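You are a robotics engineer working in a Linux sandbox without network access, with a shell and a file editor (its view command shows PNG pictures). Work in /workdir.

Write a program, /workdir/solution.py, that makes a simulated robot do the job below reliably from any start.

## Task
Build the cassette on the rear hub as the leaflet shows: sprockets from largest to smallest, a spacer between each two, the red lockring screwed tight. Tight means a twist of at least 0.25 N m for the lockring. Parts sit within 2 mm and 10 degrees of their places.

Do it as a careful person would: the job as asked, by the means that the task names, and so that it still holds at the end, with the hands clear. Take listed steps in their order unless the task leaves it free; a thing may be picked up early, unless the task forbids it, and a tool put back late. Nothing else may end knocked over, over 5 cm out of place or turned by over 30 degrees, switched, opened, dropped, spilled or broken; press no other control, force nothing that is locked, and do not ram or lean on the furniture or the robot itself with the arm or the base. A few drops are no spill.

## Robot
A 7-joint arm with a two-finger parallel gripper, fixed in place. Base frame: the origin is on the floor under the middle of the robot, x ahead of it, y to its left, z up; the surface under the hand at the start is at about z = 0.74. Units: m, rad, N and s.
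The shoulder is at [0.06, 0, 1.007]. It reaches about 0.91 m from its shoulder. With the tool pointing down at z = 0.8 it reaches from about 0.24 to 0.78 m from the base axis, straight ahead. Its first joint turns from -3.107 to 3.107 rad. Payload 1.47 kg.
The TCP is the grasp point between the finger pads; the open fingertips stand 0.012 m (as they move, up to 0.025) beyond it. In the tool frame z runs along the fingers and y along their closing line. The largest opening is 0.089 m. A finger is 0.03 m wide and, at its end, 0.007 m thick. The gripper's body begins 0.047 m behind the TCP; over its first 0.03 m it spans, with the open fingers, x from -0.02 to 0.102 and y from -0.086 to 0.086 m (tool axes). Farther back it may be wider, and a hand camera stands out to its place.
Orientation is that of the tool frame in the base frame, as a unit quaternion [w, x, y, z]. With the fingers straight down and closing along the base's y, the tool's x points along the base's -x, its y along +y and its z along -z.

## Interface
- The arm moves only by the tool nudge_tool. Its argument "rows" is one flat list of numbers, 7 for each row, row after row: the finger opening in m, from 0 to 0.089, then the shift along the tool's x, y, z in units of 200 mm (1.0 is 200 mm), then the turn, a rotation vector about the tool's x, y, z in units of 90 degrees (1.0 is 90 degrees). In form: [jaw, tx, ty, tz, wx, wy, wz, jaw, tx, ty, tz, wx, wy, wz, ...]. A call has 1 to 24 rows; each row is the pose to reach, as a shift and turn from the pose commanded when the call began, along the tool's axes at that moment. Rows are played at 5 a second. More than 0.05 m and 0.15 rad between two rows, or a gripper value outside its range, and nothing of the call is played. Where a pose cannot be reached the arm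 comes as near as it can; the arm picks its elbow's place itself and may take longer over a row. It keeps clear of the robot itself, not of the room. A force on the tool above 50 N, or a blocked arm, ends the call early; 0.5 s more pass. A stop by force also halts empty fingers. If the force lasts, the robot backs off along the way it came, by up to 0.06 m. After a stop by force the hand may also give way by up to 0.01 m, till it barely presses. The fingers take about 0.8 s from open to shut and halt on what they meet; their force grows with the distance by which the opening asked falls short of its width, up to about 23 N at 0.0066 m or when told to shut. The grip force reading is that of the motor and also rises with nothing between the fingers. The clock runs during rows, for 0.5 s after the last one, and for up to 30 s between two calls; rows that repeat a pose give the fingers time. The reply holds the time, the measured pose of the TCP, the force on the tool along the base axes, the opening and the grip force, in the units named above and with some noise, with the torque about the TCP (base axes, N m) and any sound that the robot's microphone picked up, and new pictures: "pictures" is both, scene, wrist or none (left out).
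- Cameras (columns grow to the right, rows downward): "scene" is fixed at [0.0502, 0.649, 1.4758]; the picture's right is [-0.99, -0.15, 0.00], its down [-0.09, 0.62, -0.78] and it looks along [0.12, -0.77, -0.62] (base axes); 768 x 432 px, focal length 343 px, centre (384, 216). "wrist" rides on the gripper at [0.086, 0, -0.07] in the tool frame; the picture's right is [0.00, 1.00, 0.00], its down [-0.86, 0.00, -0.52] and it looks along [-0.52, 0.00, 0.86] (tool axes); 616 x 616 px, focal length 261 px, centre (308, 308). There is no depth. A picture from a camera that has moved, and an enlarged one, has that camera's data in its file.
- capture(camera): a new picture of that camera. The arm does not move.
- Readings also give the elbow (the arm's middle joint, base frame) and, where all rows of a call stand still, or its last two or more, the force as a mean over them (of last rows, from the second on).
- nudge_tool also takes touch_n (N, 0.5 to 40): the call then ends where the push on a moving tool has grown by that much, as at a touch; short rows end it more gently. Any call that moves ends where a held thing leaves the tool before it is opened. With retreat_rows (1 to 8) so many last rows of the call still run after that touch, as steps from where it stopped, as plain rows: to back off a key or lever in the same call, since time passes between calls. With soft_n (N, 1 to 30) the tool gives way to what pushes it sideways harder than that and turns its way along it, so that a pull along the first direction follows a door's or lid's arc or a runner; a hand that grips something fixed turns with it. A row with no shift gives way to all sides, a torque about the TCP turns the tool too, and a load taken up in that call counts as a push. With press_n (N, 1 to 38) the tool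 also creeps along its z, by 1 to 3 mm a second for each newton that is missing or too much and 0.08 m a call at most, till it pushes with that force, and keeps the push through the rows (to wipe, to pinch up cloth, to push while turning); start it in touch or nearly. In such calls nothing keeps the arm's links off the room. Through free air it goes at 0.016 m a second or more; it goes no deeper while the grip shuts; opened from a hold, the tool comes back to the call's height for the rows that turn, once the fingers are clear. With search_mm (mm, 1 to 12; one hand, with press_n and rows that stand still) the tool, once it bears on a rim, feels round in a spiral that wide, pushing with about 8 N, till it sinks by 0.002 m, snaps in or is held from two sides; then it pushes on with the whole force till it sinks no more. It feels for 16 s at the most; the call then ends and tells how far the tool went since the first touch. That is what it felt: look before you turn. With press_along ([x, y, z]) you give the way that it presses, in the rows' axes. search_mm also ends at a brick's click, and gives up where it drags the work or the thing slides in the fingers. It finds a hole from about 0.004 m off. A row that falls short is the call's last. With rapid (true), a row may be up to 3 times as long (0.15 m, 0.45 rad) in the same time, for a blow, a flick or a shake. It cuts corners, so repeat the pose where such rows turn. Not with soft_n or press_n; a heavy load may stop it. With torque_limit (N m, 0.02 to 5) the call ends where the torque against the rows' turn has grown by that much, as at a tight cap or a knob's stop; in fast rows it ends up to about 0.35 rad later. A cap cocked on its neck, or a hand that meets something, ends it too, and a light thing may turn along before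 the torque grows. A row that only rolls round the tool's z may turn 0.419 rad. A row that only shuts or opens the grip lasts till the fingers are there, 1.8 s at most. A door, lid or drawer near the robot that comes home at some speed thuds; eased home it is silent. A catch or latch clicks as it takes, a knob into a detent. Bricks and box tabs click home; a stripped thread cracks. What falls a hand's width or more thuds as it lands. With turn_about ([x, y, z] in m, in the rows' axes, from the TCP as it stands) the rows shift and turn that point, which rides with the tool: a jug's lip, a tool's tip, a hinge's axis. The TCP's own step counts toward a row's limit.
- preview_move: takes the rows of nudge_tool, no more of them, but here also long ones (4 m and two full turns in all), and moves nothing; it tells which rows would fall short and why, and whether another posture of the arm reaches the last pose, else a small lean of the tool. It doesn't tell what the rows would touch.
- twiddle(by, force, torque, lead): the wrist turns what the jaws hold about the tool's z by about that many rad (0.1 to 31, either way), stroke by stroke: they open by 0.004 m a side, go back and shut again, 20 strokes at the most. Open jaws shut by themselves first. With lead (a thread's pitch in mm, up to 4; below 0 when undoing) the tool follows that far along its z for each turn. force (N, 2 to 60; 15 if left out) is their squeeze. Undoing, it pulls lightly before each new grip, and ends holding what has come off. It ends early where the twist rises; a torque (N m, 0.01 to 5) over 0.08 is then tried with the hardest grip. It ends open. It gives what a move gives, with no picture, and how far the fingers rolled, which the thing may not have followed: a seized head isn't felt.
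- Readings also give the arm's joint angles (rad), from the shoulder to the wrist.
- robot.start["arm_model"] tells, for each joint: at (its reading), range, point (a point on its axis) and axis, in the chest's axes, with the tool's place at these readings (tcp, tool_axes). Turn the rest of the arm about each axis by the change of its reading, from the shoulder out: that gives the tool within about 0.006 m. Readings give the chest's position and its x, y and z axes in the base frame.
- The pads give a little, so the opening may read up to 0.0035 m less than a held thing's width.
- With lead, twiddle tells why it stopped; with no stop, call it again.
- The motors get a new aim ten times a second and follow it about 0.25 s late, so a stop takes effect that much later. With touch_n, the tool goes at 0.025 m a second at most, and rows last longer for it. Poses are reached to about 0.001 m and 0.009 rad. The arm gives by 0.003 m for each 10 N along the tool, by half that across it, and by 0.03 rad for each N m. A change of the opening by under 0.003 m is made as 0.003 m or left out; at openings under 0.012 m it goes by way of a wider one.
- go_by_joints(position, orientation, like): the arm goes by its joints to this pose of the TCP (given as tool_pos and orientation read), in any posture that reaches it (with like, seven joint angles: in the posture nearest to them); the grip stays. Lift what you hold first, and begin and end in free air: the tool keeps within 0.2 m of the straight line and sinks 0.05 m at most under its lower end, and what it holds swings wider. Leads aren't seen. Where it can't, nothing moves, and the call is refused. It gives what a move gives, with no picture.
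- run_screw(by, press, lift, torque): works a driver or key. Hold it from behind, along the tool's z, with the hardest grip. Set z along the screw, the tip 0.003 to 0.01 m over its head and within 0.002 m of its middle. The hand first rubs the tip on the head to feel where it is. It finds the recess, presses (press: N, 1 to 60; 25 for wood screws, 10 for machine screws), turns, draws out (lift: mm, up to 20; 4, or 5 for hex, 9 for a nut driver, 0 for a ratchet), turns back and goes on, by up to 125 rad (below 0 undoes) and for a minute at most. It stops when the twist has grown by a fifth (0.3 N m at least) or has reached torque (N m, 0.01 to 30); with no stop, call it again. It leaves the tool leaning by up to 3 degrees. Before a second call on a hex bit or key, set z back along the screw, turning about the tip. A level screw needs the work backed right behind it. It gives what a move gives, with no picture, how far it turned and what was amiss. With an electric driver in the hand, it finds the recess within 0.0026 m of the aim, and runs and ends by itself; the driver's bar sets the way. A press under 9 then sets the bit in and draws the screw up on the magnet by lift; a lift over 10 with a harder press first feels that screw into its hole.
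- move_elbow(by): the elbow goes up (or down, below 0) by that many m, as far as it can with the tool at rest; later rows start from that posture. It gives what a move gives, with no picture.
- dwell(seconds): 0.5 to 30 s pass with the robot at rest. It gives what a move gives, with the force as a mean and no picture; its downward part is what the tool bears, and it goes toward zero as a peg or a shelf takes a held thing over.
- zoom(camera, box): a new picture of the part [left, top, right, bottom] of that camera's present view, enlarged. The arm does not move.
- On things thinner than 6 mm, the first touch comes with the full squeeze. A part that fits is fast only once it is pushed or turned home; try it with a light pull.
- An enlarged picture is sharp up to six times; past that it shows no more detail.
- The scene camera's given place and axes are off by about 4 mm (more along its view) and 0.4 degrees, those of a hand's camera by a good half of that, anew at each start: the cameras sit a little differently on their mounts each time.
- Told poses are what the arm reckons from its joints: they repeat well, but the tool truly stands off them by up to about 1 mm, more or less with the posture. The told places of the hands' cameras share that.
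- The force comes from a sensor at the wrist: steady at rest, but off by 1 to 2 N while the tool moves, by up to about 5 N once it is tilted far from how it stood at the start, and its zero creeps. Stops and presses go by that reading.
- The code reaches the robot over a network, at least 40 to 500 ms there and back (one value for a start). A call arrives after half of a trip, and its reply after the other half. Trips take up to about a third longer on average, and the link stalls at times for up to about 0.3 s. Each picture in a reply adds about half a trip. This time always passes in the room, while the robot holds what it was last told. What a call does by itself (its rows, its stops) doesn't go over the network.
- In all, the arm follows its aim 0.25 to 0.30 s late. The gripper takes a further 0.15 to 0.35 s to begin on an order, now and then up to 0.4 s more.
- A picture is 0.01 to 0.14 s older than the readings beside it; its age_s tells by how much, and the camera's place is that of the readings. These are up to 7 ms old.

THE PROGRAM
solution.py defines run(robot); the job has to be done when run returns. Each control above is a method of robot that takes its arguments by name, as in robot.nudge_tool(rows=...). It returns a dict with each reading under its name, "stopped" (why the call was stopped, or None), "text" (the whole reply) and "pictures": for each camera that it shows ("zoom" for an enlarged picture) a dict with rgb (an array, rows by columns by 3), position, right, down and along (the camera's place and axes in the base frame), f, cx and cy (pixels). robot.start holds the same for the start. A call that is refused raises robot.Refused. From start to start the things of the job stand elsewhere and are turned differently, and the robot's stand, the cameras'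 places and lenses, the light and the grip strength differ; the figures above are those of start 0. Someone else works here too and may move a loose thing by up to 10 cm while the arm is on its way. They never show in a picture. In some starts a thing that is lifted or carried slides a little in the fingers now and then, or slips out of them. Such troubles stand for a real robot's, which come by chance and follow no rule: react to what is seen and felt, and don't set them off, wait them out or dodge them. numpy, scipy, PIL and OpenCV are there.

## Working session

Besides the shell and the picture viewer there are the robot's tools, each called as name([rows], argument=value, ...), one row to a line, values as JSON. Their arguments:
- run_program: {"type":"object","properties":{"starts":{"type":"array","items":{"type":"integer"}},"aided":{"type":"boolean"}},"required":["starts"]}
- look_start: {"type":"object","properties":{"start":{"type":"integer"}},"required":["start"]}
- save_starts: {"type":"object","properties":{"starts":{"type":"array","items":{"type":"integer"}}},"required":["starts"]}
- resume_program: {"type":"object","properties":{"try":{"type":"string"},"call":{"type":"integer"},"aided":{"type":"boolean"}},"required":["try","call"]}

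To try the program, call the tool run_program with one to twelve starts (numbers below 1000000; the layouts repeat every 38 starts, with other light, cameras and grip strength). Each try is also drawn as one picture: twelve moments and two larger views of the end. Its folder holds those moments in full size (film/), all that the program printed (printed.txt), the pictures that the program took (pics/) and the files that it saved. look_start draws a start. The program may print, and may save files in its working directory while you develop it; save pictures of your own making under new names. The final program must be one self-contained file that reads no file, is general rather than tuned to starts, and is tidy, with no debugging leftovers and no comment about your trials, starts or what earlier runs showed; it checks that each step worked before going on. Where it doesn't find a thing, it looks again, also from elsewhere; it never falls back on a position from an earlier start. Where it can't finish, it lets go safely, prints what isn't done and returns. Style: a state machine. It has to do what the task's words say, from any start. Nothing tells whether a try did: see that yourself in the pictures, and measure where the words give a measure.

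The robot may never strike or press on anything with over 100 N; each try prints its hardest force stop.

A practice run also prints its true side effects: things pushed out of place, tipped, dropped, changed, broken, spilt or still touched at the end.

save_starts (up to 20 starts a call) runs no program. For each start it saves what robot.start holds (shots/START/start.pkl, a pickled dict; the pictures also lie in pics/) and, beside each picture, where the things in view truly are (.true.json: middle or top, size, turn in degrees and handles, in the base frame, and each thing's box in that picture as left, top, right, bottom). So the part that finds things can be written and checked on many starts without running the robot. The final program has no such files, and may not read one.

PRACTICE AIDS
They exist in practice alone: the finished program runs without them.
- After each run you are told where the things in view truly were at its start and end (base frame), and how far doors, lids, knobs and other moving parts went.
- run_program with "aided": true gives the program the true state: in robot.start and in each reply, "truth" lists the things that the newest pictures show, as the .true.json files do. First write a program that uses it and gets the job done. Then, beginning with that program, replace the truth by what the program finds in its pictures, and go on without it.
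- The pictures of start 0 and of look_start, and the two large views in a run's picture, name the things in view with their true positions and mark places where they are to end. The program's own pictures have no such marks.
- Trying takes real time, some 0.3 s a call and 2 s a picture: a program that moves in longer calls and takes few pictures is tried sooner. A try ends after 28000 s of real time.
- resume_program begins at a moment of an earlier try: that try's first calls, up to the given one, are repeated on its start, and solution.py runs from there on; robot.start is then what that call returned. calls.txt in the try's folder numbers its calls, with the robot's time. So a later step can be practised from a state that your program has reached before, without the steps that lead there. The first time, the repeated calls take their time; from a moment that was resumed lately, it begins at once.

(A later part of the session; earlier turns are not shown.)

```bash
cd /workdir && cat src/a_head.py src/b_view.py src/c1_hub.py
```

```text
"""Builds a bicycle cassette on an upright rear hub.

Sprockets are pinched by their faces out of the rack, turned level (number up)
and lowered onto the splines by feel. Spacers and the lockring are taken by
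their rims from above. Each part is pressed home and its height is checked
before the next one is fetched. Units: m, rad, N.
"""
from contextlib import suppress
from itertools import product

import cv2
import numpy as np
from scipy.ndimage import map_coordinates
from scipy.optimize import least_squares
from scipy.spatial.transform import Rotation

UP = np.array([0.0, 0.0, 1.0])
DEG = np.pi / 180
TABLE_Z = 0.74
TRAVEL_Z = 0.975            # height of the TCP at which the fingers clear everything
EYE_Z = 1.05                # height of the hand camera for close looks

# The hub; heights are counted from the top of its upper flange.
FLANGE_Z = TABLE_Z + 0.112
HOLE_COUNT, HOLE_CIRCLE = 18, 0.025
SPLINE_PITCH, SPLINE_RADIUS, SPLINE_HALF = 40 * DEG, 0.0173, 6.7 * DEG
SEAT, SPLINE_TOP, THREAD_TOP, AXLE_TOP = 0.006, 0.0353, 0.041, 0.053
AXLE_RADIUS, AXLE_LEVEL = 0.005, 0.049

# The parts. A sprocket goes by its number of teeth.
TEETH = (28, 24, 21, 18, 16, 14)
SPACER, LOCKRING = "spacer", "lockring"
STACK = (28, SPACER, 24, SPACER, 21, SPACER, 18, SPACER, 16, SPACER, 14, LOCKRING)
SPROCKET_THICK, SPACER_THICK, LOCKRING_THICK = 0.0018, 0.0036, 0.009
RING_OUTER, CHAIN_PITCH = 0.021, 0.0127
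TOOTH_SHARES = np.array([0.075, 0.18, 0.30, 0.40, 0.5])          # of a pitch, from a tooth's middle
TOOTH_RISES = np.array([2.8, 0.0, -2.6, -3.7, -4.0]) / 1000      # over the pitch circle
BORE_ANGLES = np.array([-10, 0, 10, 10.3, 20, 29.7]) * DEG       # the bore's corners over one spline
BORE_RADII = np.repeat([0.0166, 0.0177], 3)

# The trays. A sprocket's slot lies so far to the right of and behind the rack's middle.
TRAY_SIZE, TRAY_TOP = (0.25, 0.14), TABLE_Z + 0.024
SLOTS = {28: (0.0625, 0.049), 24: (-0.0625, 0.049), 21: (-0.0625, 0.0),
         18: (0.0625, 0.0), 16: (0.0625, -0.049), 14: (-0.0625, -0.049)}
SLOT_Z, RAIL_Z = TABLE_Z + 0.007, TABLE_Z + 0.017


# ---------------------------------------------------------------- geometry

def unit(v):
    v = np.asarray(v, float)
    return v / np.linalg.norm(v)


def heading(angle):
    return np.array([np.cos(angle), np.sin(angle), 0.0])


def bearing(v):
    return float(np.arctan2(v[1], v[0]))


def turn(rotvec):
    return cv2.Rodrigues(np.asarray(rotvec, float))[0]


def turn_of(matrix):
    return Rotation.from_matrix(matrix).as_rotvec()


def axes(z, x):
    """The frame with this z axis whose x axis is nearest to x."""
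    z = unit(z)
    x = unit(x - z * (z @ x))
    return np.column_stack([x, np.cross(z, x), z])


def at_height(point, z):
    return np.array([point[0], point[1], z])


def wrap(angle, period=2 * np.pi):
    return (angle + period / 2) % period - period / 2


def pitch_radius(teeth):
    return CHAIN_PITCH / (2 * np.sin(np.pi / teeth))


def rim_radius(part):
    return pitch_radius(part) + TOOTH_RISES[0] if part in TEETH else RING_OUTER


def bore_radius(part):
    return {SPACER: 0.0177, LOCKRING: 0.0165}.get(part, 0.0169)


def thickness(part):
    return {SPACER: SPACER_THICK, LOCKRING: LOCKRING_THICK}.get(part, SPROCKET_THICK)


def name_of(part):
    return f"{part}-tooth sprocket" if part in TEETH else part


def fingertip(opening):
    """How far the fingertips stand beyond the TCP; they swing on 55 mm links."""
    return np.sqrt(0.055 ** 2 - (opening / 2 - 0.009) ** 2) - 0.030


class Trouble(Exception):
    """A step did not work out."""


class OutOfReach(Trouble):
    """The arm has no good posture for a pose."""


# ---------------------------------------------------------------- pictures

class View:
    """A picture with its camera; mount is a correction (shift, turn) in the camera's axes."""

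    def __init__(self, picture, mount=np.zeros(6)):
        self.picture = picture
        self.rgb = picture["rgb"].astype(np.float32)
        self.focal = picture["f"]
        self.centre = np.array([picture["cx"], picture["cy"]])
        self.set_mount(mount)

    def set_mount(self, mount):
        told = np.column_stack([self.picture[k] for k in ("right", "down", "along")])
        self.eye = self.picture["position"] + told @ mount[:3]
        self.axes = told @ turn(mount[3:])

    def pixel(self, points):
        local = (points - self.eye) @ self.axes
        return self.centre + self.focal * local[..., :2] / np.maximum(local[..., 2:], 1e-3)

    def on_level(self, pixels, z):
        """Where the rays through these pixels meet the height z."""
        rays = np.c_[(pixels - self.centre) / self.focal, np.ones(len(pixels))] @ self.axes.T
        return self.eye + rays * ((z - self.eye[2]) / rays[:, 2:])

    def sample(self, image, points):
        pixels = self.pixel(points) - 0.5
        return map_coordinates(image, [pixels[..., 1], pixels[..., 0]], order=1, mode="nearest")

    def warp(self, points):
        pixels = (self.pixel(points) - 0.5).astype(np.float32)
        return cv2.remap(self.rgb, pixels[..., 0], pixels[..., 1], cv2.INTER_LINEAR)


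class Plan:
    """What a view shows of a level plane, as seen from straight above."""

    def __init__(self, view, middle, half, step):
        self.step = step
        line = np.arange(-round(half / step), round(half / step) + 1) * step
        self.points = middle + np.stack(np.broadcast_arrays(line[None], line[:, None], 0.0), -1)
        self.rgb = view.warp(self.points)
        self.seen = self.rgb.sum(-1) > 0
        red, green, blue = np.log(self.rgb + 6).transpose(2, 0, 1)
        self.light = np.log(self.rgb.mean(-1) + 6)
        self.red = ramp(red - green, 0.55, 0.8)
        self.wood = ramp(red - blue, 0.25, 0.45) * (1 - self.red)
        self.table = ramp(blue - red, 0.03, 0.13)
        self.grey = ramp(-abs(red - blue - 0.1), -0.5, -0.2) * self.seen

    def offsets(self, reach):
        """The x and y of the cells of a kernel of that reach."""
        line = np.arange(-int(reach / self.step) - 1, int(reach / self.step) + 2) * self.step
        return np.meshgrid(line, line)

    def point(self, column, row):
        return self.points[0, 0] + np.array([column, row, 0.0]) * self.step


def ramp(values, low, high):
    return np.clip((values - low) / (high - low), 0, 1).astype(np.float32)


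def mean_under(image, kernel):
    kernel = kernel.astype(np.float32)
    return cv2.filter2D(image, -1, kernel / kernel.sum(), borderType=cv2.BORDER_CONSTANT)


def peaks(score, apart, count):
    """The highest separate peaks as (value, column, row)."""
    score, found = score.copy(), []
    for _ in range(count):
        _, value, _, (column, row) = cv2.minMaxLoc(score)
        found.append((value, column, row))
        cv2.circle(score, (column, row), int(apart), -1e6, -1)
    return found


def find_trays(view, middle, half):
    """Wooden rectangles on the table as (middle, direction of the long side), best first."""
    plan = Plan(view, at_height(middle, TABLE_Z + 0.01), half, 0.004)
    x, y = plan.offsets(0.17)
    inside, around = plan.wood - plan.table, plan.table - plan.wood
    yaws = np.arange(0, 180, 3) * DEG
    scores = []
    for yaw in yaws:
        out = np.maximum(abs(x * np.cos(yaw) + y * np.sin(yaw)) - TRAY_SIZE[0] / 2,
                         abs(y * np.cos(yaw) - x * np.sin(yaw)) - TRAY_SIZE[1] / 2)
        within, beside = mean_under(inside, out < 0), mean_under(around, (out > 0) & (out < 0.02))
        scores.append(np.where(np.minimum(within, beside + 0.3) > 0.4, within + beside, 0))
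    scores = np.array(scores)
    return [(plan.point(column, row), yaws[scores[:, row, column].argmax()])
            for value, column, row in peaks(scores.max(0), 0.14 / plan.step, 2) if value > 0]


def find_red_feet(view, middle, half):
    """Red patches on the table that could be the hub's foot, the likeliest first."""
    plan = Plan(view, at_height(middle, TABLE_Z + 0.01), half, 0.002)
    radius = np.hypot(*plan.offsets(0.08))
    score = mean_under(plan.red, radius < 0.06) * mean_under(plan.table, abs(radius - 0.07) < 0.01)
    feet = []
    for value, column, row in peaks(score, 0.08 / plan.step, 3):
        near = np.linalg.norm(plan.points - plan.point(column, row), axis=-1) < 0.075
        patch = plan.points[near & (plan.red > 0.5)]
        if value > 0.01 and len(patch):
            feet.append(patch.mean(0))
    return feet


def find_holes(view, guess, reach):
    """The flange's middle and the pixels of its spoke holes, or None."""
    plan = Plan(view, guess, reach + 0.03, 0.0002)
    light = cv2.GaussianBlur(plan.light, (0, 0), 1.2)
    patch = cv2.getStructuringElement(cv2.MORPH_ELLIPSE, (21, 21))
    dark = cv2.morphologyEx(light, cv2.MORPH_BLACKHAT, patch)
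    spots = []
    _, labels, stats, _ = cv2.connectedComponentsWithStats((dark > 0.35).astype(np.uint8))
    for label, (left, top, width, height, area) in enumerate(stats):
        if 55 < area < 220 and area > 0.62 * width * height and 0.72 < width / height < 1.38:
            box = np.s_[top:top + height, left:left + width]
            weight = (labels[box] == label) * np.minimum(dark[box], 0.6 * dark[box].max())
            spots.append((plan.points[box] * weight[..., None]).sum((0, 1)) / weight.sum())
    spots = np.array(spots).reshape(-1, 3)
    flat = spots[:, 0] + 1j * spots[:, 1]
    best, best_middle = np.zeros(len(flat), bool), None
    for i, j in zip(*np.nonzero(abs(abs(flat[:, None] - flat) - 0.021) < 0.013)):
        chord = flat[j] - flat[i]
        middle = flat[i] + chord / 2 + 1j * chord * np.sqrt(HOLE_CIRCLE ** 2 / abs(chord) ** 2 - 0.25)
        ring = middle + (flat[i] - middle) * np.exp(2j * np.pi * np.arange(HOLE_COUNT) / HOLE_COUNT)
        fits = abs(flat[:, None] - ring).min(1) < 0.0009
        if fits.sum() > best.sum():
            best, best_middle = fits, middle
    if best.sum() < 6:
        return None
    return np.array([best_middle.real, best_middle.imag, guess[2]]), view.pixel(spots[best])


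def solve_hub(sightings, guess):
    """The flange's middle, the bearing of a hole and the camera's mount error from
    several (view, hole pixels)."""
    def spokes(values):
        for view, pixels in sightings:
            view.set_mount(values[4:])
            places = view.on_level(pixels, values[2]) - values[:3]
            yield places[:, 0] + 1j * places[:, 1]

    def misfit(values):
        seen = np.concatenate(list(spokes(values)))
        slip = wrap(np.angle(seen) - values[3], 2 * np.pi / HOLE_COUNT)
        return np.r_[(abs(seen) - HOLE_CIRCLE) / 0.0004, slip * HOLE_CIRCLE / 0.0004,
                     (values[2] - FLANGE_Z) / 0.0005, values[4:7] / 0.002, values[7:] / 0.004]

    values = np.r_[guess, np.zeros(7)]
    phases = [np.exp(1j * HOLE_COUNT * np.angle(s - ring_middle(s))).sum() for s in spokes(values)]
    values[3] = np.angle(sum(phases)) / HOLE_COUNT
    values = least_squares(lambda v: np.r_[np.concatenate([abs(s) for s in spokes(np.r_[v, 0, 0, 0])])
                                           - HOLE_CIRCLE, 0.1 * v[4:], v[2:4] - values[2:4]],
                           values[:7], x_scale=0.001).x
    fit = least_squares(misfit, np.r_[values, 0, 0, 0], x_scale=0.001, loss="soft_l1")
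    return fit.x[:3], fit.x[3], fit.x[4:], np.median(abs(fit.fun)) * 0.0004


def ring_middle(points):
    """The middle of the circle through these points of the complex plane."""
    x, y, _ = np.linalg.lstsq(np.c_[2 * points.real, 2 * points.imag, np.ones(len(points))],
                              abs(points) ** 2, rcond=None)[0]
    return x + 1j * y


def spline_evidence(view, flange, phase):
    """How strongly upright edges show where splines at this bearing would have them."""
    light = cv2.GaussianBlur(np.log(view.rgb.mean(-1) + 6), (0, 0), 1.0)
    middles = phase + SPLINE_PITCH * np.arange(9)
    middles = middles[abs(wrap(middles - bearing(view.eye - flange))) < 50 * DEG]
    angles = (middles[:, None, None] + np.array([-SPLINE_HALF, SPLINE_HALF])[:, None]
              + np.linspace(-2.5, 2.5, 11) * DEG)[..., None]
    heights = np.linspace(SEAT + 0.004, SPLINE_TOP - 0.004, 40)
    points = flange + np.stack(np.broadcast_arrays(
        SPLINE_RADIUS * np.cos(angles), SPLINE_RADIUS * np.sin(angles), heights), -1)
    return np.ptp(view.sample(light, points).mean(-1), axis=-1).mean()
```

```bash
cd /workdir && cat src/c2_parts.py src/d_arm.py
```

```text
def outline(part):
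    """The corners of a part's rim and of its bore, each a loop with the metal on its left."""
    if part in TEETH:
        shares = np.r_[-TOOTH_SHARES[::-1], TOOTH_SHARES[:-1]]
        rises = np.r_[TOOTH_RISES[::-1], TOOTH_RISES[:-1]]
        rim = (pitch_radius(part) + rises) * np.exp(2j * np.pi * (np.arange(part)[:, None] + shares) / part)
        bore = BORE_RADII * np.exp(1j * (SPLINE_PITCH * np.arange(9)[:, None] + BORE_ANGLES))
    else:
        circle = np.exp(2j * np.pi * np.arange(48) / 48)
        rim, bore = RING_OUTER * circle, bore_radius(part) * circle
    return [np.c_[z.real, z.imag, 0 * z.real] for z in (rim.ravel(), bore.ravel()[::-1])]


class Edges:
    """The edges in a view of a part, whichever of their sides is the brighter. Poses come
    in bulk, as middles and frames. A frame's z is the part's axis, its x points at a tooth."""

    def __init__(self, view, part, place):
        self.view, self.part, self.loops = view, part, outline(part)
        self.per_mm = 0.001 * view.focal / ((place - view.eye) @ view.axes[:, 2])
        colours = self.blur(np.log(view.rgb + 15), 0.22)
        slopes = (cv2.Sobel(colours, -1, 1, 0) + 1j * cv2.Sobel(colours, -1, 0, 1)) * self.per_mm / 8
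        # The square of a slope keeps an edge's direction and drops its sign.
        flow = (slopes ** 2).sum(-1) / ((abs(slopes) ** 2).sum(-1) + 0.03)
        self.flow = np.dstack([flow.real, flow.imag]).astype(np.float32)
        self.rims = self.blur(np.linalg.norm(self.flow, axis=-1), 2.2)
        if part in TEETH:
            self.rims = self.blur(self.rims - np.linalg.norm(self.blur(self.flow, 2.2), axis=-1), 1.0)
        elif part == LOCKRING:
            self.rims = self.blur(ramp(colours[..., 0] - colours[..., 1], 0.5, 0.75), 2.0)

    def blur(self, image, millimetres):
        return cv2.GaussianBlur(image, (0, 0), max(0.6, millimetres * self.per_mm))

    def pixels(self, middles, frames, points):
        """Where the part's points show, as complex numbers, a row for each pose."""
        view = self.view
        local = np.float32(view.axes.T @ frames).reshape(-1, 3) @ np.float32(points.T)
        local = local.reshape(len(frames), 3, -1) + np.float32((middles - view.eye) @ view.axes)[..., None]
        x, y, z = local.transpose(1, 0, 2)
        return (x + 1j * y) * (np.float32(view.focal) / z) + np.complex64(complex(*view.centre - 0.5))

    @staticmethod
    def at(image, pixels):
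        return cv2.remap(image, pixels.real.copy(), pixels.imag.copy(), cv2.INTER_LINEAR)

    def guesses(self, floors, rng, count=30000):
        """Random poses with the lowest point between these heights and the rim on some edge."""
        radius, weights = rim_radius(self.part), self.rims.ravel().astype(float).clip(1e-4) ** 3
        row, column = np.divmod(rng.choice(len(weights), count, p=weights / weights.sum()), self.rims.shape[1])
        angles = rng.uniform(0, 2 * np.pi, (count, 3))
        angles[:, 1] = np.arccos(rng.uniform(0, 1, count) ** (1.0 if self.part in TEETH else 0.4))
        frames = Rotation.from_euler("ZXZ", angles).as_matrix()
        spokes = (radius - 0.003) * frames[..., 0]
        heights = rng.uniform(*floors, count) + radius * np.sin(angles[:, 1]) + spokes[:, 2]
        return self.view.on_level(np.c_[column, row] + 0.5, heights[:, None]) - spokes, frames

    def roughly(self, middles, frames):
        """How well each pose has a rim of the part's size, and none inside it."""
        rim = rim_radius(self.part) - (0.0035 if self.part in TEETH else 0.0018)
        inside = 0.5 * (rim + 0.016) if self.part in TEETH else 0.011
        circle = np.array([heading(angle) for angle in np.arange(0, 360, 15) * DEG])
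        pixels = self.pixels(middles, frames, np.r_[rim * circle, inside * circle[::2]])
        values = np.sqrt(self.at(self.rims, pixels).clip(0))
        return values[:, :24].mean(1) - 0.6 * values[:, 24:].mean(1)

    def exactly(self, middles, frames, flow):
        """How many mm of the outline show at each pose, and how many could.
        What a straight edge would give as well is left out of both."""
        toward = np.einsum("ni,nij->nj", self.view.eye - middles, frames)
        lift = frames[..., 2] * np.sign(toward[:, 2:]) * thickness(self.part) / 2
        wanted, seen = [], []
        for loop in self.loops:
            outward = np.cross(np.roll(loop, -1, 0) - loop, UP)
            for face, shows in ((lift, True), (-lift, toward @ outward.T > 0)):
                corners = self.pixels(middles + face, frames, loop)
                sides = np.roll(corners, -1, 1) - corners
                wanted.append(-sides ** 2 / (abs(sides) + 1e-6) * shows)
                seen.append(self.at(flow, corners + sides / 2).view(np.complex64)[..., 0])
        wanted, seen = np.hstack(wanted), np.hstack(seen)
        lengths = abs(wanted)
        telling = np.conj(wanted - lengths * wanted.sum(1, keepdims=True) / lengths.sum(1, keepdims=True))
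        return np.real([seen * telling, wanted / (lengths + 1e-6) * telling]).sum(-1) / self.per_mm


class Finder:
    """Fits a part's pose to some views. The part's lowest point lies between the floors."""

    def __init__(self, views, part, place, floors):
        self.edges = [Edges(view, part, place) for view in views]
        self.part, self.radius, self.floors = part, rim_radius(part), floors
        self.rng = np.random.default_rng()
        self.soft, self.sharp = self.clearness(0.9), self.clearness(0.3)

    def rough(self, middles, frames):
        return sum(view.roughly(middles, frames) for view in self.edges) - self.misplaced(middles, frames) / 20

    def misplaced(self, middles, frames):
        level = abs(frames[:, 2, 2]).clip(0, 1)
        lowest = middles[:, 2] - self.radius * np.sqrt(1 - level ** 2) - level * thickness(self.part) / 2
        return ((lowest - lowest.clip(*self.floors)) / 0.01) ** 2

    def clearness(self, millimetres):
        """A score for poses: the share of the outline that shows within so many millimetres."""
        flows = [view.blur(view.flow, millimetres) for view in self.edges]

        def score(middles, frames):
            shown, possible = sum(view.exactly(middles, frames, flow) for view, flow in zip(self.edges, flows))
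            return shown / (possible + 2000 * self.radius) - self.misplaced(middles, frames)
        return score

    @staticmethod
    def best(score, middles, frames, count, apart=0.008):
        """The best poses that differ from each other, in their order."""
        order, kept = np.argsort(-score(middles, frames))[:3000], []
        while len(order) and len(kept) < count:
            kept.append(order[0])
            alike = ((np.linalg.norm(middles[order] - middles[order[0]], axis=1) < apart)
                     & (abs(frames[order, :, 2] @ frames[order[0], :, 2]) > 0.97))
            order = order[~alike]
        return middles[kept], frames[kept]

    @staticmethod
    def choose(score, middles, frames, shifts, turns):
        """Each pose changed by the best of its shifts and turns."""
        count, brood = shifts.shape[:2]
        middles = (middles[:, None] + shifts).reshape(-1, 3)
        frames = np.repeat(frames, brood, 0) @ Rotation.from_rotvec(turns.reshape(-1, 3)).as_matrix()
        chosen = score(middles, frames).reshape(count, brood).argmax(1) + brood * np.arange(count)
        return middles[chosen], frames[chosen]

    def climb(self, score, middles, frames, spread, rounds, brood):
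        """Improves each pose by random steps that start at spread and shrink."""
        for size in spread * 0.75 ** np.arange(rounds):
            steps = self.rng.normal(size=(len(middles), brood, 6)) * size
            steps *= self.rng.uniform(0.2, 1, (len(middles), brood, 1))
            steps[:, 0] = 0
            middles, frames = self.choose(score, middles, frames, steps[..., :3], steps[..., 3:] / self.radius)
        return middles, frames

    def spin(self, score, middles, frames, teeth):
        """Each sprocket's pose spun by the best of these numbers of teeth."""
        if self.part not in TEETH:
            return middles, frames
        turns = np.tile(np.outer(teeth * 2 * np.pi / self.part, UP), (len(middles), 1, 1))
        return self.choose(score, middles, frames, 0 * turns, turns)

    def settle(self, *poses):
        """The middle, frame and clearness of the best pose near any of these."""
        poses = self.spin(self.soft, *poses, np.arange(6) / 6)
        poses = self.best(self.soft, *self.climb(self.soft, *poses, 0.0025, 5, 40), 8, 0.001)
        poses = self.best(self.soft, *self.climb(self.soft, *poses, 0.002, 7, 100), 3, 0.001)
        poses = self.best(self.sharp, *self.climb(self.sharp, *poses, 0.001, 9, 150), 1)
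        middles, frames = self.spin(self.sharp, *poses, np.arange(9))
        return middles[0], frames[0], self.sharp(middles, frames)[0]

    def standing(self, middle, yaw):
        """The fit of a sprocket that stands near this place, along this direction."""
        line = np.arange(-0.016, 0.017, 0.002)
        grid = middle + np.stack(np.broadcast_arrays(line[:, None], line, 0.0), -1).reshape(-1, 3)
        frames = Rotation.from_euler("ZXZ", [(yaw + swing, np.pi / 2 + lean, 0.4 * np.pi * step / self.part)
                                             for swing in (-0.04, 0.04) for lean in (-0.06, 0.06)
                                             for step in range(5)]).as_matrix()
        poses = np.repeat(grid, len(frames), 0), np.tile(frames, (len(grid), 1, 1))
        return self.settle(*self.best(self.soft, *poses, 16, 0.003))

    def anywhere(self, allowed):
        """The fit of the part in any pose whose middle is allowed."""
        def score(middles, frames):
            return self.rough(middles, frames) - 10.0 * ~allowed(middles)

        found = [self.best(score, *view.guesses(self.floors, self.rng), 12) for view in self.edges * 8]
        poses = self.climb(score, *map(np.concatenate, zip(*found)), 0.006, 7, 40)
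        return self.settle(*self.best(score, *poses, 40))


def find_rings(view, part, middle, half, step):
    """The middles of the spacers, or lockrings, that lie on the board's rails, the clearest first."""
    level = RAIL_Z + (LOCKRING_THICK / 2 if part == LOCKRING else SPACER_THICK)
    plan = Plan(view, at_height(middle, level), half, step)
    colour = plan.red if part == LOCKRING else plan.grey
    radius, inner = np.hypot(*plan.offsets(0.027)), bore_radius(part)
    band = ramp(radius, inner - step, inner + step) * ramp(-radius, -RING_OUTER - step, step - RING_OUTER)
    beside = (abs(radius - (inner + RING_OUTER) / 2) < 0.007) * (1 - band)
    score = mean_under(colour, band) - mean_under(colour, beside)
    rings = []
    for value, column, row in peaks(score, 0.03 / step, 8):
        if value > 0.4:
            near = np.linalg.norm(plan.points - plan.point(column, row), axis=-1) < 0.005
            weight = np.maximum(score - 0.85 * value, 0) * near
            middle = (plan.points * weight[..., None]).sum((0, 1)) / weight.sum()
            rings.append(at_height(middle, RAIL_Z + thickness(part) / 2))
    return rings


# ---------------------------------------------------------------- the arm

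CAMERA_AT = np.array([0.086, 0.0, -0.07])
CAMERA_AXES = np.column_stack([[0, 1, 0], unit([-0.855, 0, -0.519]), unit([-0.519, 0, 0.855])])


class Linkage:
    """The arm's kinematics, kept to postures with the elbow on top."""

    def __init__(self, start):
        model = start["arm_model"]
        origin, chest = np.array(start["chest position"]), np.array(start["chest axes"]).T
        self.readings = np.array(model["at"])
        self.limits = np.array(model["range"])
        self.points = origin + np.array(model["point"]) @ chest.T
        self.directions = np.array([unit(chest @ a) for a in model["axis"]])
        self.tcp = origin + chest @ model["tcp"]
        self.tool = chest @ np.array(model["tool_axes"]).T
        self.shoulder = self.points[0]

    def forward(self, joints):
        rotation, shift, points, directions = np.eye(3), np.zeros(3), [], []
        for point, direction, angle in zip(self.points, self.directions, joints - self.readings):
            points.append(rotation @ point + shift)
            directions.append(rotation @ direction)
            step = turn(direction * angle)
            shift = shift + rotation @ (point - step @ point)
            rotation = rotation @ step
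        return rotation @ self.tcp + shift, rotation @ self.tool, np.array(points), np.array(directions)

    def posture(self, position, tool):
        """Joint angles for this pose, well inside their limits, or None."""
        wrist = position - 0.25 * tool[:, 2] - self.shoulder
        swing = tool[:, 2] @ np.cross(UP, unit(at_height(wrist, 0)))
        joints = np.array([bearing(wrist), 0.5, 0.0, 1.5, 2.0 * swing, 1.2, 0.0])
        joints[6] = turn_of(self.forward(joints)[1].T @ tool)[2]
        free = np.array([1, 1, 0, 1, 1, 1, 1])
        for _ in range(40):
            tcp, frame, points, directions = self.forward(joints)
            error = np.r_[position - tcp, 0.3 * turn_of(tool @ frame.T)]
            if np.linalg.norm(error) < 2e-4:
                joints[6] = wrap(joints[6])
                inside = np.minimum(joints - self.limits[:, 0], self.limits[:, 1] - joints).min()
                return joints if inside > 0.25 and joints[3] > 0.62 and joints[5] > 0.3 else None
            jacobian = np.vstack([np.cross(directions, tcp - points).T, 0.3 * directions.T]) * free
            step = jacobian.T @ np.linalg.solve(jacobian @ jacobian.T + 1e-4 * np.eye(6), error)
            joints = joints + step * min(1.0, 0.4 / abs(step).max())
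        return None


def hand_points(opening):
    """Points that fill the fingers' roots, their links, the camera and the hand's body, in tool axes."""
    boxes = ((-0.015, 0.015, opening / 2 + 0.012, -0.02, 0.0), (-0.02, 0.02, opening / 2 + 0.038, -0.07, -0.025),
             (0.04, 0.105, 0.045, -0.1, -0.05), (-0.042, 0.042, 0.052, -0.17, -0.08))
    return np.concatenate([np.mgrid[left:right:5j, -half:half:11j, back:front:6j].reshape(3, -1).T
                           for left, right, half, back, front in boxes])


def clearance(points, middle, axis, radius, half_length):
    """The least distance between these points and a cylinder."""
    along = (points - middle) @ axis
    across = np.linalg.norm(points - middle - along[:, None] * axis, axis=1)
    return np.hypot((across - radius).clip(0), (abs(along) - half_length).clip(0)).min()


class Arm:
    """Moves and readings in the base frame. aim and aim_axes are the commanded pose."""

    def __init__(self, robot):
        self.robot = robot
        self.linkage = Linkage(robot.start)
        self.mount = np.zeros(6)
        self.holding = None
        self.read(robot.start)
        self.jaw = min(self.width, 0.089)
        self.aim, self.aim_axes = self.position, self.axes

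    def read(self, reply):
        w, x, y, z = reply["orientation"]
        self.position = np.array(reply["tool_pos"])
        self.axes = Rotation.from_quat([x, y, z, w]).as_matrix()
        self.force = np.array(reply.get("mean force", reply["wrist_force"]))
        self.torque = np.array(reply["wrist_torque"])
        self.width = reply["gripper_width"]
        self.joints = np.array(reply["joint angles"])
        self.reply = reply
        if self.holding and (self.width < 0.4 * self.holding or "left the tool" in str(reply["stopped"])):
            self.holding = None
            self.aim, self.aim_axes = self.position, self.axes
            raise Trouble("it slipped out of the fingers")

    def outward(self, point):
        return unit(at_height(point - self.linkage.shoulder, 0))

    def move(self, position, tool=None, step=0.04, turn_step=0.12, rest=False, **options):
        """Goes along a straight line. Tells whether the tool got to its end."""
        tool = self.aim_axes if tool is None else tool
        while True:
            start, frame = self.aim, self.aim_axes
            shift, twist = frame.T @ (position - start), turn_of(frame.T @ tool)
            count = max(1, int(np.ceil(max(np.linalg.norm(shift) / step,
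                                           np.linalg.norm(twist) / turn_step))))
            shares = np.arange(1, min(count, 22) + 1) / count
            shares = np.r_[shares, [1.0, 1.0]] if rest and count <= 22 else shares
            rows = [float(v) for s in shares
                    for v in (self.jaw, *(s * shift / 0.2), *(s * twist / (np.pi / 2)))]
            self.read(self.robot.nudge_tool(rows=rows, **options))
            self.aim = start + frame @ shift * shares[-1]
            self.aim_axes = frame @ turn(twist * shares[-1])
            if self.reply["stopped"] or self.astray(0.008, 0.06):
                way = np.r_[shift, 0.05 * twist]
                gone = np.r_[frame.T @ (self.position - start), 0.05 * turn_of(frame.T @ self.axes)]
                share = np.clip(gone @ way / (way @ way + 1e-12), 0, 1)
                self.aim, self.aim_axes = start + frame @ shift * share, frame @ turn(twist * share)
                self.resync(0.004, 0.03)
                return False
            if count <= 22:
                return True

    def astray(self, distance, angle):
        return (np.linalg.norm(self.position - self.aim) > distance
                or np.linalg.norm(turn_of(self.axes.T @ self.aim_axes)) > angle)

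    def resync(self, distance=0.0008, angle=0.012):
        """Takes the measured pose for the commanded one if the two have drifted apart."""
        if self.astray(distance, angle):
            self.aim, self.aim_axes = self.position, self.axes

    def go(self, position, tool=None, step=0.04):
        """A straight move through free air that has to get there."""
        if not self.move(position, tool, step, rest=True):
            raise Trouble("the arm was stopped on its way")
        self.resync()

    def feel(self, position, push=2.0, step=0.001):
        """A slow straight move that ends at a touch. Tells whether there was one."""
        return not self.move(position, step=step, touch_n=push)

    def press(self, force, twist=0.0):
        """Pushes along the tool with that force, and turns about its axis meanwhile."""
        if twist:
            self.move(self.aim, self.aim_axes @ turn(UP * twist), turn_step=0.04, press_n=force)
        self.read(self.robot.nudge_tool(rows=[self.jaw, 0, 0, 0, 0, 0, 0] * 6, press_n=force))
        self.aim = self.position

    def rest(self):
        """The steady force and torque on the tool."""
        self.read(self.robot.dwell(seconds=0.6))
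        return self.force, self.torque

    def set_jaw(self, opening):
        self.jaw, self.holding = opening, None
        self.move(self.aim, rest=True)

    def grasp(self, width):
        """Shuts the fingers on a part of that width."""
        self.set_jaw(0.0)
        if not max(0.4 * width, width - 0.006) < self.width < min(1.7 * width, width + 0.003):
            raise Trouble("the fingers did not close on it")
        self.holding = width

    def reaches(self, position, tool):
        return self.linkage.posture(position, tool) is not None

    def leaned(self, position, tool):
        """The tool's axes, leaned back towards the shoulder as far as this position needs it."""
        across = np.cross(self.outward(position), UP)
        tools = (turn(across * angle) @ tool for angle in np.arange(0, 45, 3) * DEG)
        return next((leaned for leaned in tools if self.reaches(position, leaned)), tool)

    def rise(self, z):
        """Straight up to that height."""
        above = at_height(self.aim, z)
        if z > self.aim[2]:
            self.go(above, self.leaned(above, self.aim_axes), step=0.025)

    def hover(self, position, tool):
        """Goes to the travelling height above this pose."""
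        above = at_height(position, TRAVEL_Z)
        self.travel(above, self.leaned(above, tool))

    def travel(self, position, tool, halves=True):
        """Goes through free air into the standard posture for this pose."""
        joints = self.linkage.posture(position, tool)
        if joints is None:
            return self.go(position, tool)
        x, y, z, w = Rotation.from_matrix(tool).as_quat()
        try:
            self.read(self.robot.go_by_joints(position=position.tolist(), like=joints.tolist(),
                                              orientation=[float(v) for v in (w, x, y, z)]))
        except self.robot.Refused:
            if not halves:
                return self.go(position, tool)
            half, half_tool = self.linkage.forward((self.joints + joints) / 2)[:2]
            half[2] = max(half[2], min(position[2], self.position[2]))
            self.travel(half, half_tool, False)
            return self.travel(position, tool, False)
        self.aim, self.aim_axes = position, tool
        if self.reply["stopped"] or np.linalg.norm(self.position - position) > 0.008:
            self.aim, self.aim_axes = self.position, self.axes
            raise Trouble("the arm was stopped on its way")

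    def hand_down(self, point, side, lean=0.0, offset=np.zeros(3)):
        """The pose with the fingers down, the camera towards side and the tool's point offset
        at point. The hand leans back towards the shoulder by lean, or more if reach needs it."""
        across = np.cross(self.outward(point), UP)
        for angle in np.arange(lean, 50 * DEG, 3 * DEG):
            tool = turn(across * angle) @ axes(-UP, side)
            position = point - tool @ offset
            if self.reaches(position, tool):
                return position, tool
        raise OutOfReach("a place is out of reach")

    def eye_to(self, eye, side, lean=0.0):
        position, tool = self.hand_down(eye, side, lean, CAMERA_AT)
        self.travel(position + UP * max(0.0, TRAVEL_Z - 0.02 - position[2]), tool)

    def look(self):
        return View(self.robot.capture(camera="wrist")["pictures"]["wrist"], self.mount)

    def zoom(self, point, size):
        """An enlarged picture of the square of that size around the point."""
        camera = self.robot.start["pictures"]["wrist"]
        width, focal = camera["rgb"].shape[1], camera["f"]
        local = CAMERA_AXES.T @ (self.axes.T @ (point - self.position) - CAMERA_AT)
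        stretch = np.linalg.norm(local) / local[2]
        half = np.clip(focal * stretch * size / local[2] / 2, width / 12, width / 2)
        middle = np.clip(width / 2 + focal * local[:2] / local[2], half, width - half)
        box = np.r_[middle - half, middle + half].tolist()
        return View(self.robot.zoom(camera="wrist", box=box)["pictures"]["zoom"], self.mount)
```

```bash
cd /workdir && sed -n 1,300p src/e_job.py
```

```text
# ---------------------------------------------------------------- the job

PINCH_RADIUS = 0.0195       # the fingertips reach this near to a standing sprocket's middle
FINGER_BULK = 0.0123        # thickness of the finger that lies under a level sprocket
FINGER_IN_BORE = 0.008      # how far from a bore's middle a finger inside it bears
CLEAR_Z = TABLE_Z + 0.135   # fingertips at this height clear the rack's sprockets
CARRY_Z = 1.03              # height of the TCP at which a hanging sprocket clears the hub
NARROW_JAW = 0.024
CLEARLY = 0.23              # share of a part's outline that has to show
TIGHT = 0.25
SETBACKS = 8                # failed steps that one part may cost


class Cassette:
    """The state machine. Each state is a method that returns the next one, or raises Trouble."""

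    def __init__(self, robot):
        self.robot, self.arm = robot, Arm(robot)
        self.done = 0           # parts that are in place
        self.top = SEAT         # their height over the flange
        self.bias = 0.0         # by how much the fingertips feel it too high
        self.setbacks = 0
        self.hub = None
        self.rack_seen = False
        self.on_hub = False     # whether the present part may be lying on the hub

    @property
    def part(self):
        return STACK[self.done]

    def next_part(self):
        if self.done == len(STACK):
            return None
        if self.hub is None:
            return self.survey
        if self.on_hub:
            return self.press_home
        log("== part", self.part)  #dev
        if self.part not in TEETH:
            return self.find_ring
        return self.find_sprocket if self.rack_seen else self.view_rack

    # ------------------------------------------------------------ looking over the bench

    def begin(self):
        ahead = np.array([0.45, 0.0, TABLE_Z])
        trays = find_trays(View(self.robot.start["pictures"]["scene"]), ahead, 0.9)
        self.bench = np.mean([middle for middle, _ in trays] or [ahead], 0)
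        return self.survey

    def survey(self):
        """Finds the rack, the board with its rings and the hub's foot, each time from another place."""
        arm, out = self.arm, self.arm.outward(self.bench)
        back, left = ((0.08, 0.0), (0.14, 0.15), (0.14, -0.1), (0.02, 0.06))[self.setbacks % 4]
        arm.set_jaw(NARROW_JAW)
        arm.eye_to(at_height(self.bench - back * out + left * np.cross(UP, out), 1.22), out, 27 * DEG)
        view = arm.look()
        trays = []
        for middle, yaw in find_trays(view, self.bench, 0.55):
            close = arm.zoom(middle, 0.32)
            trays.append((middle, yaw, {part: find_rings(close, part, middle, 0.14, 0.001)
                                        for part in (SPACER, LOCKRING)}))
        trays.sort(key=lambda tray: sum(map(len, tray[2].values())))
        self.feet = find_red_feet(view, self.bench, 0.4)
        self.bench = np.mean([tray[0] for tray in trays] + self.feet[:1] or [self.bench], 0)
        if len(trays) < 2 or not self.feet or not any(trays[1][2].values()):
            raise Trouble("the hub, the rack and the board are not all in sight")
        (self.rack, self.rack_yaw, _), (self.board, self.rails, self.rings) = trays
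        log("survey", self.board, self.rack, len(self.rings[SPACER]), len(self.rings[LOCKRING]))  #dev
        return self.measure_hub

    def measure_hub(self):
        """Finds the hub's axis and splines, and the error of the camera's mount, from the spoke holes."""
        arm = self.arm
        guess = at_height(self.feet.pop(0), FLANGE_Z)
        out = arm.outward(guess)
        left = np.cross(UP, out)
        arm.eye_to(at_height(guess, EYE_Z + 0.03), out, 12 * DEG)
        view = arm.zoom(guess, 0.13)
        holes = find_holes(view, guess, 0.035)
        if holes is None and self.feet:
            return self.measure_hub
        if holes is None:
            raise Trouble("the hub is not in sight")
        guess, sightings = holes[0], [(view, holes[1])]
        for shift, side, lean in ((-0.07 * out - 0.03 * left, -left, 0), (-0.06 * left, out - left, 15),
                                  (-0.07 * out, out, 20), (0.06 * left, out + left, 15),
                                  (-0.07 * out + 0.03 * left, left, 0)):
            arm.eye_to(at_height(guess + shift, EYE_Z), side, lean * DEG)
            view = arm.zoom(guess + UP * 0.01, 0.085)
            holes = find_holes(view, guess, 0.008)
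            if holes:
                sightings.append((view, holes[1]))
        hub, hole, mount, error = solve_hub(sightings, guess)
        if len(sightings) < 4 or error > 0.0003:
            raise Trouble("the hub is not seen clearly")
        self.hub, arm.mount = hub, mount
        self.spline = max((hole, hole + SPLINE_PITCH / 2), key=lambda phase: sum(
            spline_evidence(view, hub, phase) for view, _ in sightings))
        self.approach = bearing(out) + 50 * DEG
        self.hub_tool = axes(-UP, heading(self.approach - np.pi / 2))
        log("hub", self.hub, self.spline / DEG, arm.mount, error, len(sightings))  #dev
        return self.next_part

    # ------------------------------------------------------------ finding a part

    def slot(self, part):
        """The middle of a sprocket that stands in its slot."""
        right, back = SLOTS[part]
        place = self.rack + right * heading(self.rack_yaw) + back * heading(self.rack_yaw + np.pi / 2)
        return at_height(place, SLOT_Z + rim_radius(part))

    def view_rack(self):
        arm, out = self.arm, self.arm.outward(self.rack)
        arm.jaw = NARROW_JAW
        arm.eye_to(at_height(self.rack, EYE_Z + 0.08), out, 21 * DEG)
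        for middle, yaw in find_trays(arm.look(), self.rack, 0.28):
            if np.linalg.norm(middle - self.rack) < 0.14:
                self.rack, self.rack_yaw = middle, yaw
        self.rack_yaw += 0.0 if heading(self.rack_yaw + np.pi / 2) @ out > 0 else np.pi
        self.rack_seen = True
        log("rack", self.rack, self.rack_yaw)  #dev
        return self.find_sprocket

    def find_sprocket(self):
        arm, slot, yaw = self.arm, self.slot(self.part), self.rack_yaw
        arm.eye_to(at_height(slot - 0.15 * heading(yaw + np.pi / 2), EYE_Z), -heading(yaw))
        view = arm.zoom(slot, 2 * rim_radius(self.part) + 0.04)
        finder = Finder([view], self.part, slot, (SLOT_Z - 0.0006, SLOT_Z + 0.0006))
        middle, frame, clearness = finder.standing(slot, yaw)
        log("sprocket", middle, middle - slot, np.arcsin(frame[2, 2]) / DEG, clearness)  #dev
        if clearness < CLEARLY + 0.05:
            self.rack_seen = False
            return self.search
        self.found = middle, frame
        return self.pick_standing

    def find_ring(self):
        arm, rings = self.arm, self.rings[self.part]
        if not rings:
            return self.search
        guess = rings.pop(int(np.argmin(np.linalg.norm(rings - self.hub, axis=1))))
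        arm.eye_to(at_height(guess, EYE_Z), self.along_rails())
        seen = find_rings(arm.zoom(guess, 0.1), self.part, guess, 0.04, 0.00025)
        log("ring", seen, guess)  #dev
        if not seen:
            return self.search
        self.found = seen[0], np.eye(3)
        return self.pick_lying

    def along_rails(self):
        """The direction of the board's rails, to the right as the robot sees them."""
        way = heading(self.rails)
        return way if np.cross(UP, way) @ self.arm.outward(self.board) > 0 else -way

    def look_over(self, place, size):
        """Enlarged views of a place: from the near side, and from the left and the right above it."""
        arm, out, views = self.arm, self.arm.outward(place), []
        left = np.cross(UP, out)
        back = min(0.24, (place - arm.linkage.shoulder) @ out - 0.3)
        for shift, z, side, lean in ((-back * out, EYE_Z, out, 30),
                                     (0.1 * left - 0.03 * out, EYE_Z + 0.04, out + left, 6),
                                     (-0.1 * left - 0.03 * out, EYE_Z + 0.04, out - left, 6)):
            with suppress(OutOfReach):
                arm.eye_to(at_height(place + shift, z), side, lean * DEG)
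                views.append(arm.zoom(place, size))
        return views

    def search(self):
        """Looks for a part that is not where it was: round the trays and the hub, then nearer by."""
        self.arm.set_jaw(NARROW_JAW)
        places = [self.rack, self.hub, self.board] if self.part in TEETH else [self.board, self.hub, self.rack]
        places = [at_height(place, TRAY_TOP) for place in places]
        for place in places + [place - 0.2 * self.arm.outward(place) for place in places]:
            views = self.look_over(place, 0.42)
            levels = [(TABLE_Z - 0.001, TRAY_TOP + 0.002)]
            if self.part not in TEETH and np.linalg.norm((place - self.hub)[:2]) < 0.01:
                levels.append((self.hub[2] + SEAT, self.hub[2] + self.top + 0.001))
            for floors in levels if views else []:
                middle, _, clearness = Finder(views, self.part, place, floors).anywhere(self.off_axle)
                log("!glimpse", self.part, middle, clearness); keep_all(views, "wide", self, place, floors)  #dev
                if clearness > CLEARLY / 2 and self.look_closely(middle, floors):
                    standing = self.part in TEETH and abs(self.found[1][2, 2]) < np.cos(38 * DEG)
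                    return self.pick_standing if standing else self.pick_lying
        self.on_hub = True
        raise Trouble("it is not in sight")

    def off_axle(self, middles):
        return np.linalg.norm((middles - self.hub)[:, :2], axis=1) > 0.025

    def look_closely(self, place, floors):
        """Fits the part to close views of a place. Tells whether it is there."""
        views = self.look_over(place, 2 * rim_radius(self.part) + 0.06)
        if len(views) < 2:
            return False
        middle, frame, clearness = Finder(views, self.part, place, floors).anywhere(self.off_axle)
        log("!close", self.part, middle, np.arccos(abs(frame[2, 2])) / DEG, clearness); keep_all(views, "close", self, place, floors)  #dev
        self.found = middle, frame
        return clearness > CLEARLY

    # ------------------------------------------------------------ taking a part

    def room(self, poses, opening):
        """How far the hand stays from the table, the hub and the other sprockets at these poses."""
        hand = hand_points(opening)
        points = np.concatenate([position + hand @ tool.T for position, tool in poses])
        stack = (rim_radius(TEETH[0]), self.top / 2) if self.done else (0.03, SEAT)
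        obstacles = [(self.hub - UP * 0.05, UP, 0.032, 0.05), (self.hub + UP * self.top / 2, UP, *stack),
                     (self.hub, UP, SPLINE_RADIUS, AXLE_TOP), (at_height(self.hub, TABLE_Z), UP, 2.0, 0.004)]
        obstacles += [(self.slot(part), heading(self.rack_yaw + np.pi / 2), rim_radius(part), 0.002)
                      for part in STACK[self.done + 1:] if part in TEETH]
        return min(clearance(points, *obstacle) for obstacle in obstacles)

    def choose_grip(self, grips, opening):
        """From (cost, poses, notes), the cheapest in reach with room for the hand, or else the roomiest.
        Each setback passes over one such grip."""
        tight, skip = [], self.setbacks // 2
        for _, poses, notes in sorted(grips, key=lambda grip: grip[0]):
            above = [(poses[0][0] + UP * lift, poses[0][1]) for lift in (0.025, 0.05, 0.075)]
            room = self.room(poses + above, opening)
            if room > 0 and all(self.arm.reaches(*pose) for pose in poses):
                tight.append((min(room, 0.006), poses, notes))
                skip -= room > 0.006
                if skip < 0:
                    log("grip", poses[-1][1][:, 2], bearing(poses[-1][1][:, 0]) / DEG, room)  #dev
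                    return poses, notes
        if not tight:
            raise Trouble("the hand cannot get at it")
        log("!tight grip", max(grip[0] for grip in tight))  #dev
        return max(tight, key=lambda grip: grip[0])[1:]

    def descend(self, position, tool, opening):
        """Brings the open fingers from above to this pose."""
        arm = self.arm
        arm.jaw = opening
        arm.hover(position, tool)
        near = at_height(position, max(position[2] + 0.01, CLEAR_Z + 0.025))
        if self.setbacks == 0:
            arm.go(near, arm.leaned(near, tool))
        if not arm.move(position, tool, 0.005, touch_n=3.0):
            raise Trouble("the hand met something")

    def hold(self, width, point, frame):
        """Shuts the fingers, and notes where this point and frame of the part are in the hand."""
        arm = self.arm
        arm.grasp(width)
        self.taken = arm.aim, arm.aim_axes
        self.grip = arm.aim_axes.T @ (point - arm.aim), arm.aim_axes.T @ frame

    def face_grips(self):
        """Ways to pinch a standing sprocket. Where it leans, the fingers set it upright on their way in."""
        (middle, frame), radius = self.found, rim_radius(self.part)
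        facing = -np.sign(frame[:, 2] @ self.arm.outward(middle))
        for side, slant, share in product((1, -1), np.arange(-30, 31, 3) * DEG, (0.4, 1.0)):
            turned = frame * [1, side * facing, side * facing]
            face = turned[:, 2]
            up = unit(UP - face * face[2])
            right, foot, lean = np.cross(up, face), middle - up * radius, np.arcsin(face[2])
            righting = right * (lean if abs(lean) > 8 * DEG else 0.0)
            tool = turn(face * slant) @ axes(-up, -right)
            steps = [(radius + 0.009, 0.0, share), (radius - 0.008, 0.0, share), (radius - 0.008, 0.5, 0.7),
                     (radius - 0.008, 1.0, 1.0), (PINCH_RADIUS, 1.0, 1.0)]
            poses = []
            for depth, raised, lined in steps if righting.any() else steps[::4]:
                hand = turn(righting * max(lined, share)) @ tool
                tips = foot + turn(righting * raised) @ (up * radius - tool[:, 2] * depth)
                poses.append((tips - hand[:, 2] * fingertip(SPROCKET_THICK), hand))
            upright = foot + turn(righting) @ up * radius, turn(righting) @ turned
            yield abs(slant) + 0.3 * (1 - side) + 0.2 * share, poses, upright

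    def pick_standing(self):
        arm = self.arm
        poses, (middle, frame) = self.choose_grip(self.face_grips(), NARROW_JAW)
        self.descend(*poses[0], NARROW_JAW)
        for position, tool in poses[1:]:
            if not arm.move(position, tool, 0.003, touch_n=3.0):
                log("!met", np.linalg.norm(arm.aim - poses[-1][0]))  #dev
                break
        bite = rim_radius(self.part) - PINCH_RADIUS - np.linalg.norm(arm.aim - poses[-1][0])
        if bite < 0.006:
            raise Trouble("the fingers met something")
        self.hold(SPROCKET_THICK, middle, frame)
        arm.go(arm.aim + unit(UP - frame[:, 2] * frame[2, 2]) * 0.025, step=0.005)
        arm.rise(CARRY_Z)
        return self.carry_edgewise

    def spanned(self):
        """Whether the jaws span the present part. A wider one is taken with one finger in its bore."""
        return rim_radius(self.part) < 0.04

    def rim_grips(self, width):
        """Ways to take a lying part by its edges. On the board the fingertips go down beside the rails."""
        (middle, frame), part = self.found, self.part
        frame = frame * [1, np.sign(frame[2, 2]), np.sign(frame[2, 2])]
        underside, tilted = middle - frame[:, 2] * thickness(part) / 2, frame[2, 2] < np.cos(7 * DEG)
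        leans = np.arange(-24, 25, 6) if part not in TEETH or tilted else np.arange(-4, 5, 2)
        for swing, lean, side in product(np.r_[-8, 8, -180:180:15] * DEG, leans * DEG, (1, -1)):
            flat = axes(-frame[:, 2], turn(UP * swing) @ self.along_rails())
            tool = flat @ turn([0, lean, 0])
            outward = np.zeros(3) if self.spanned() else side * flat[:, 1]
```

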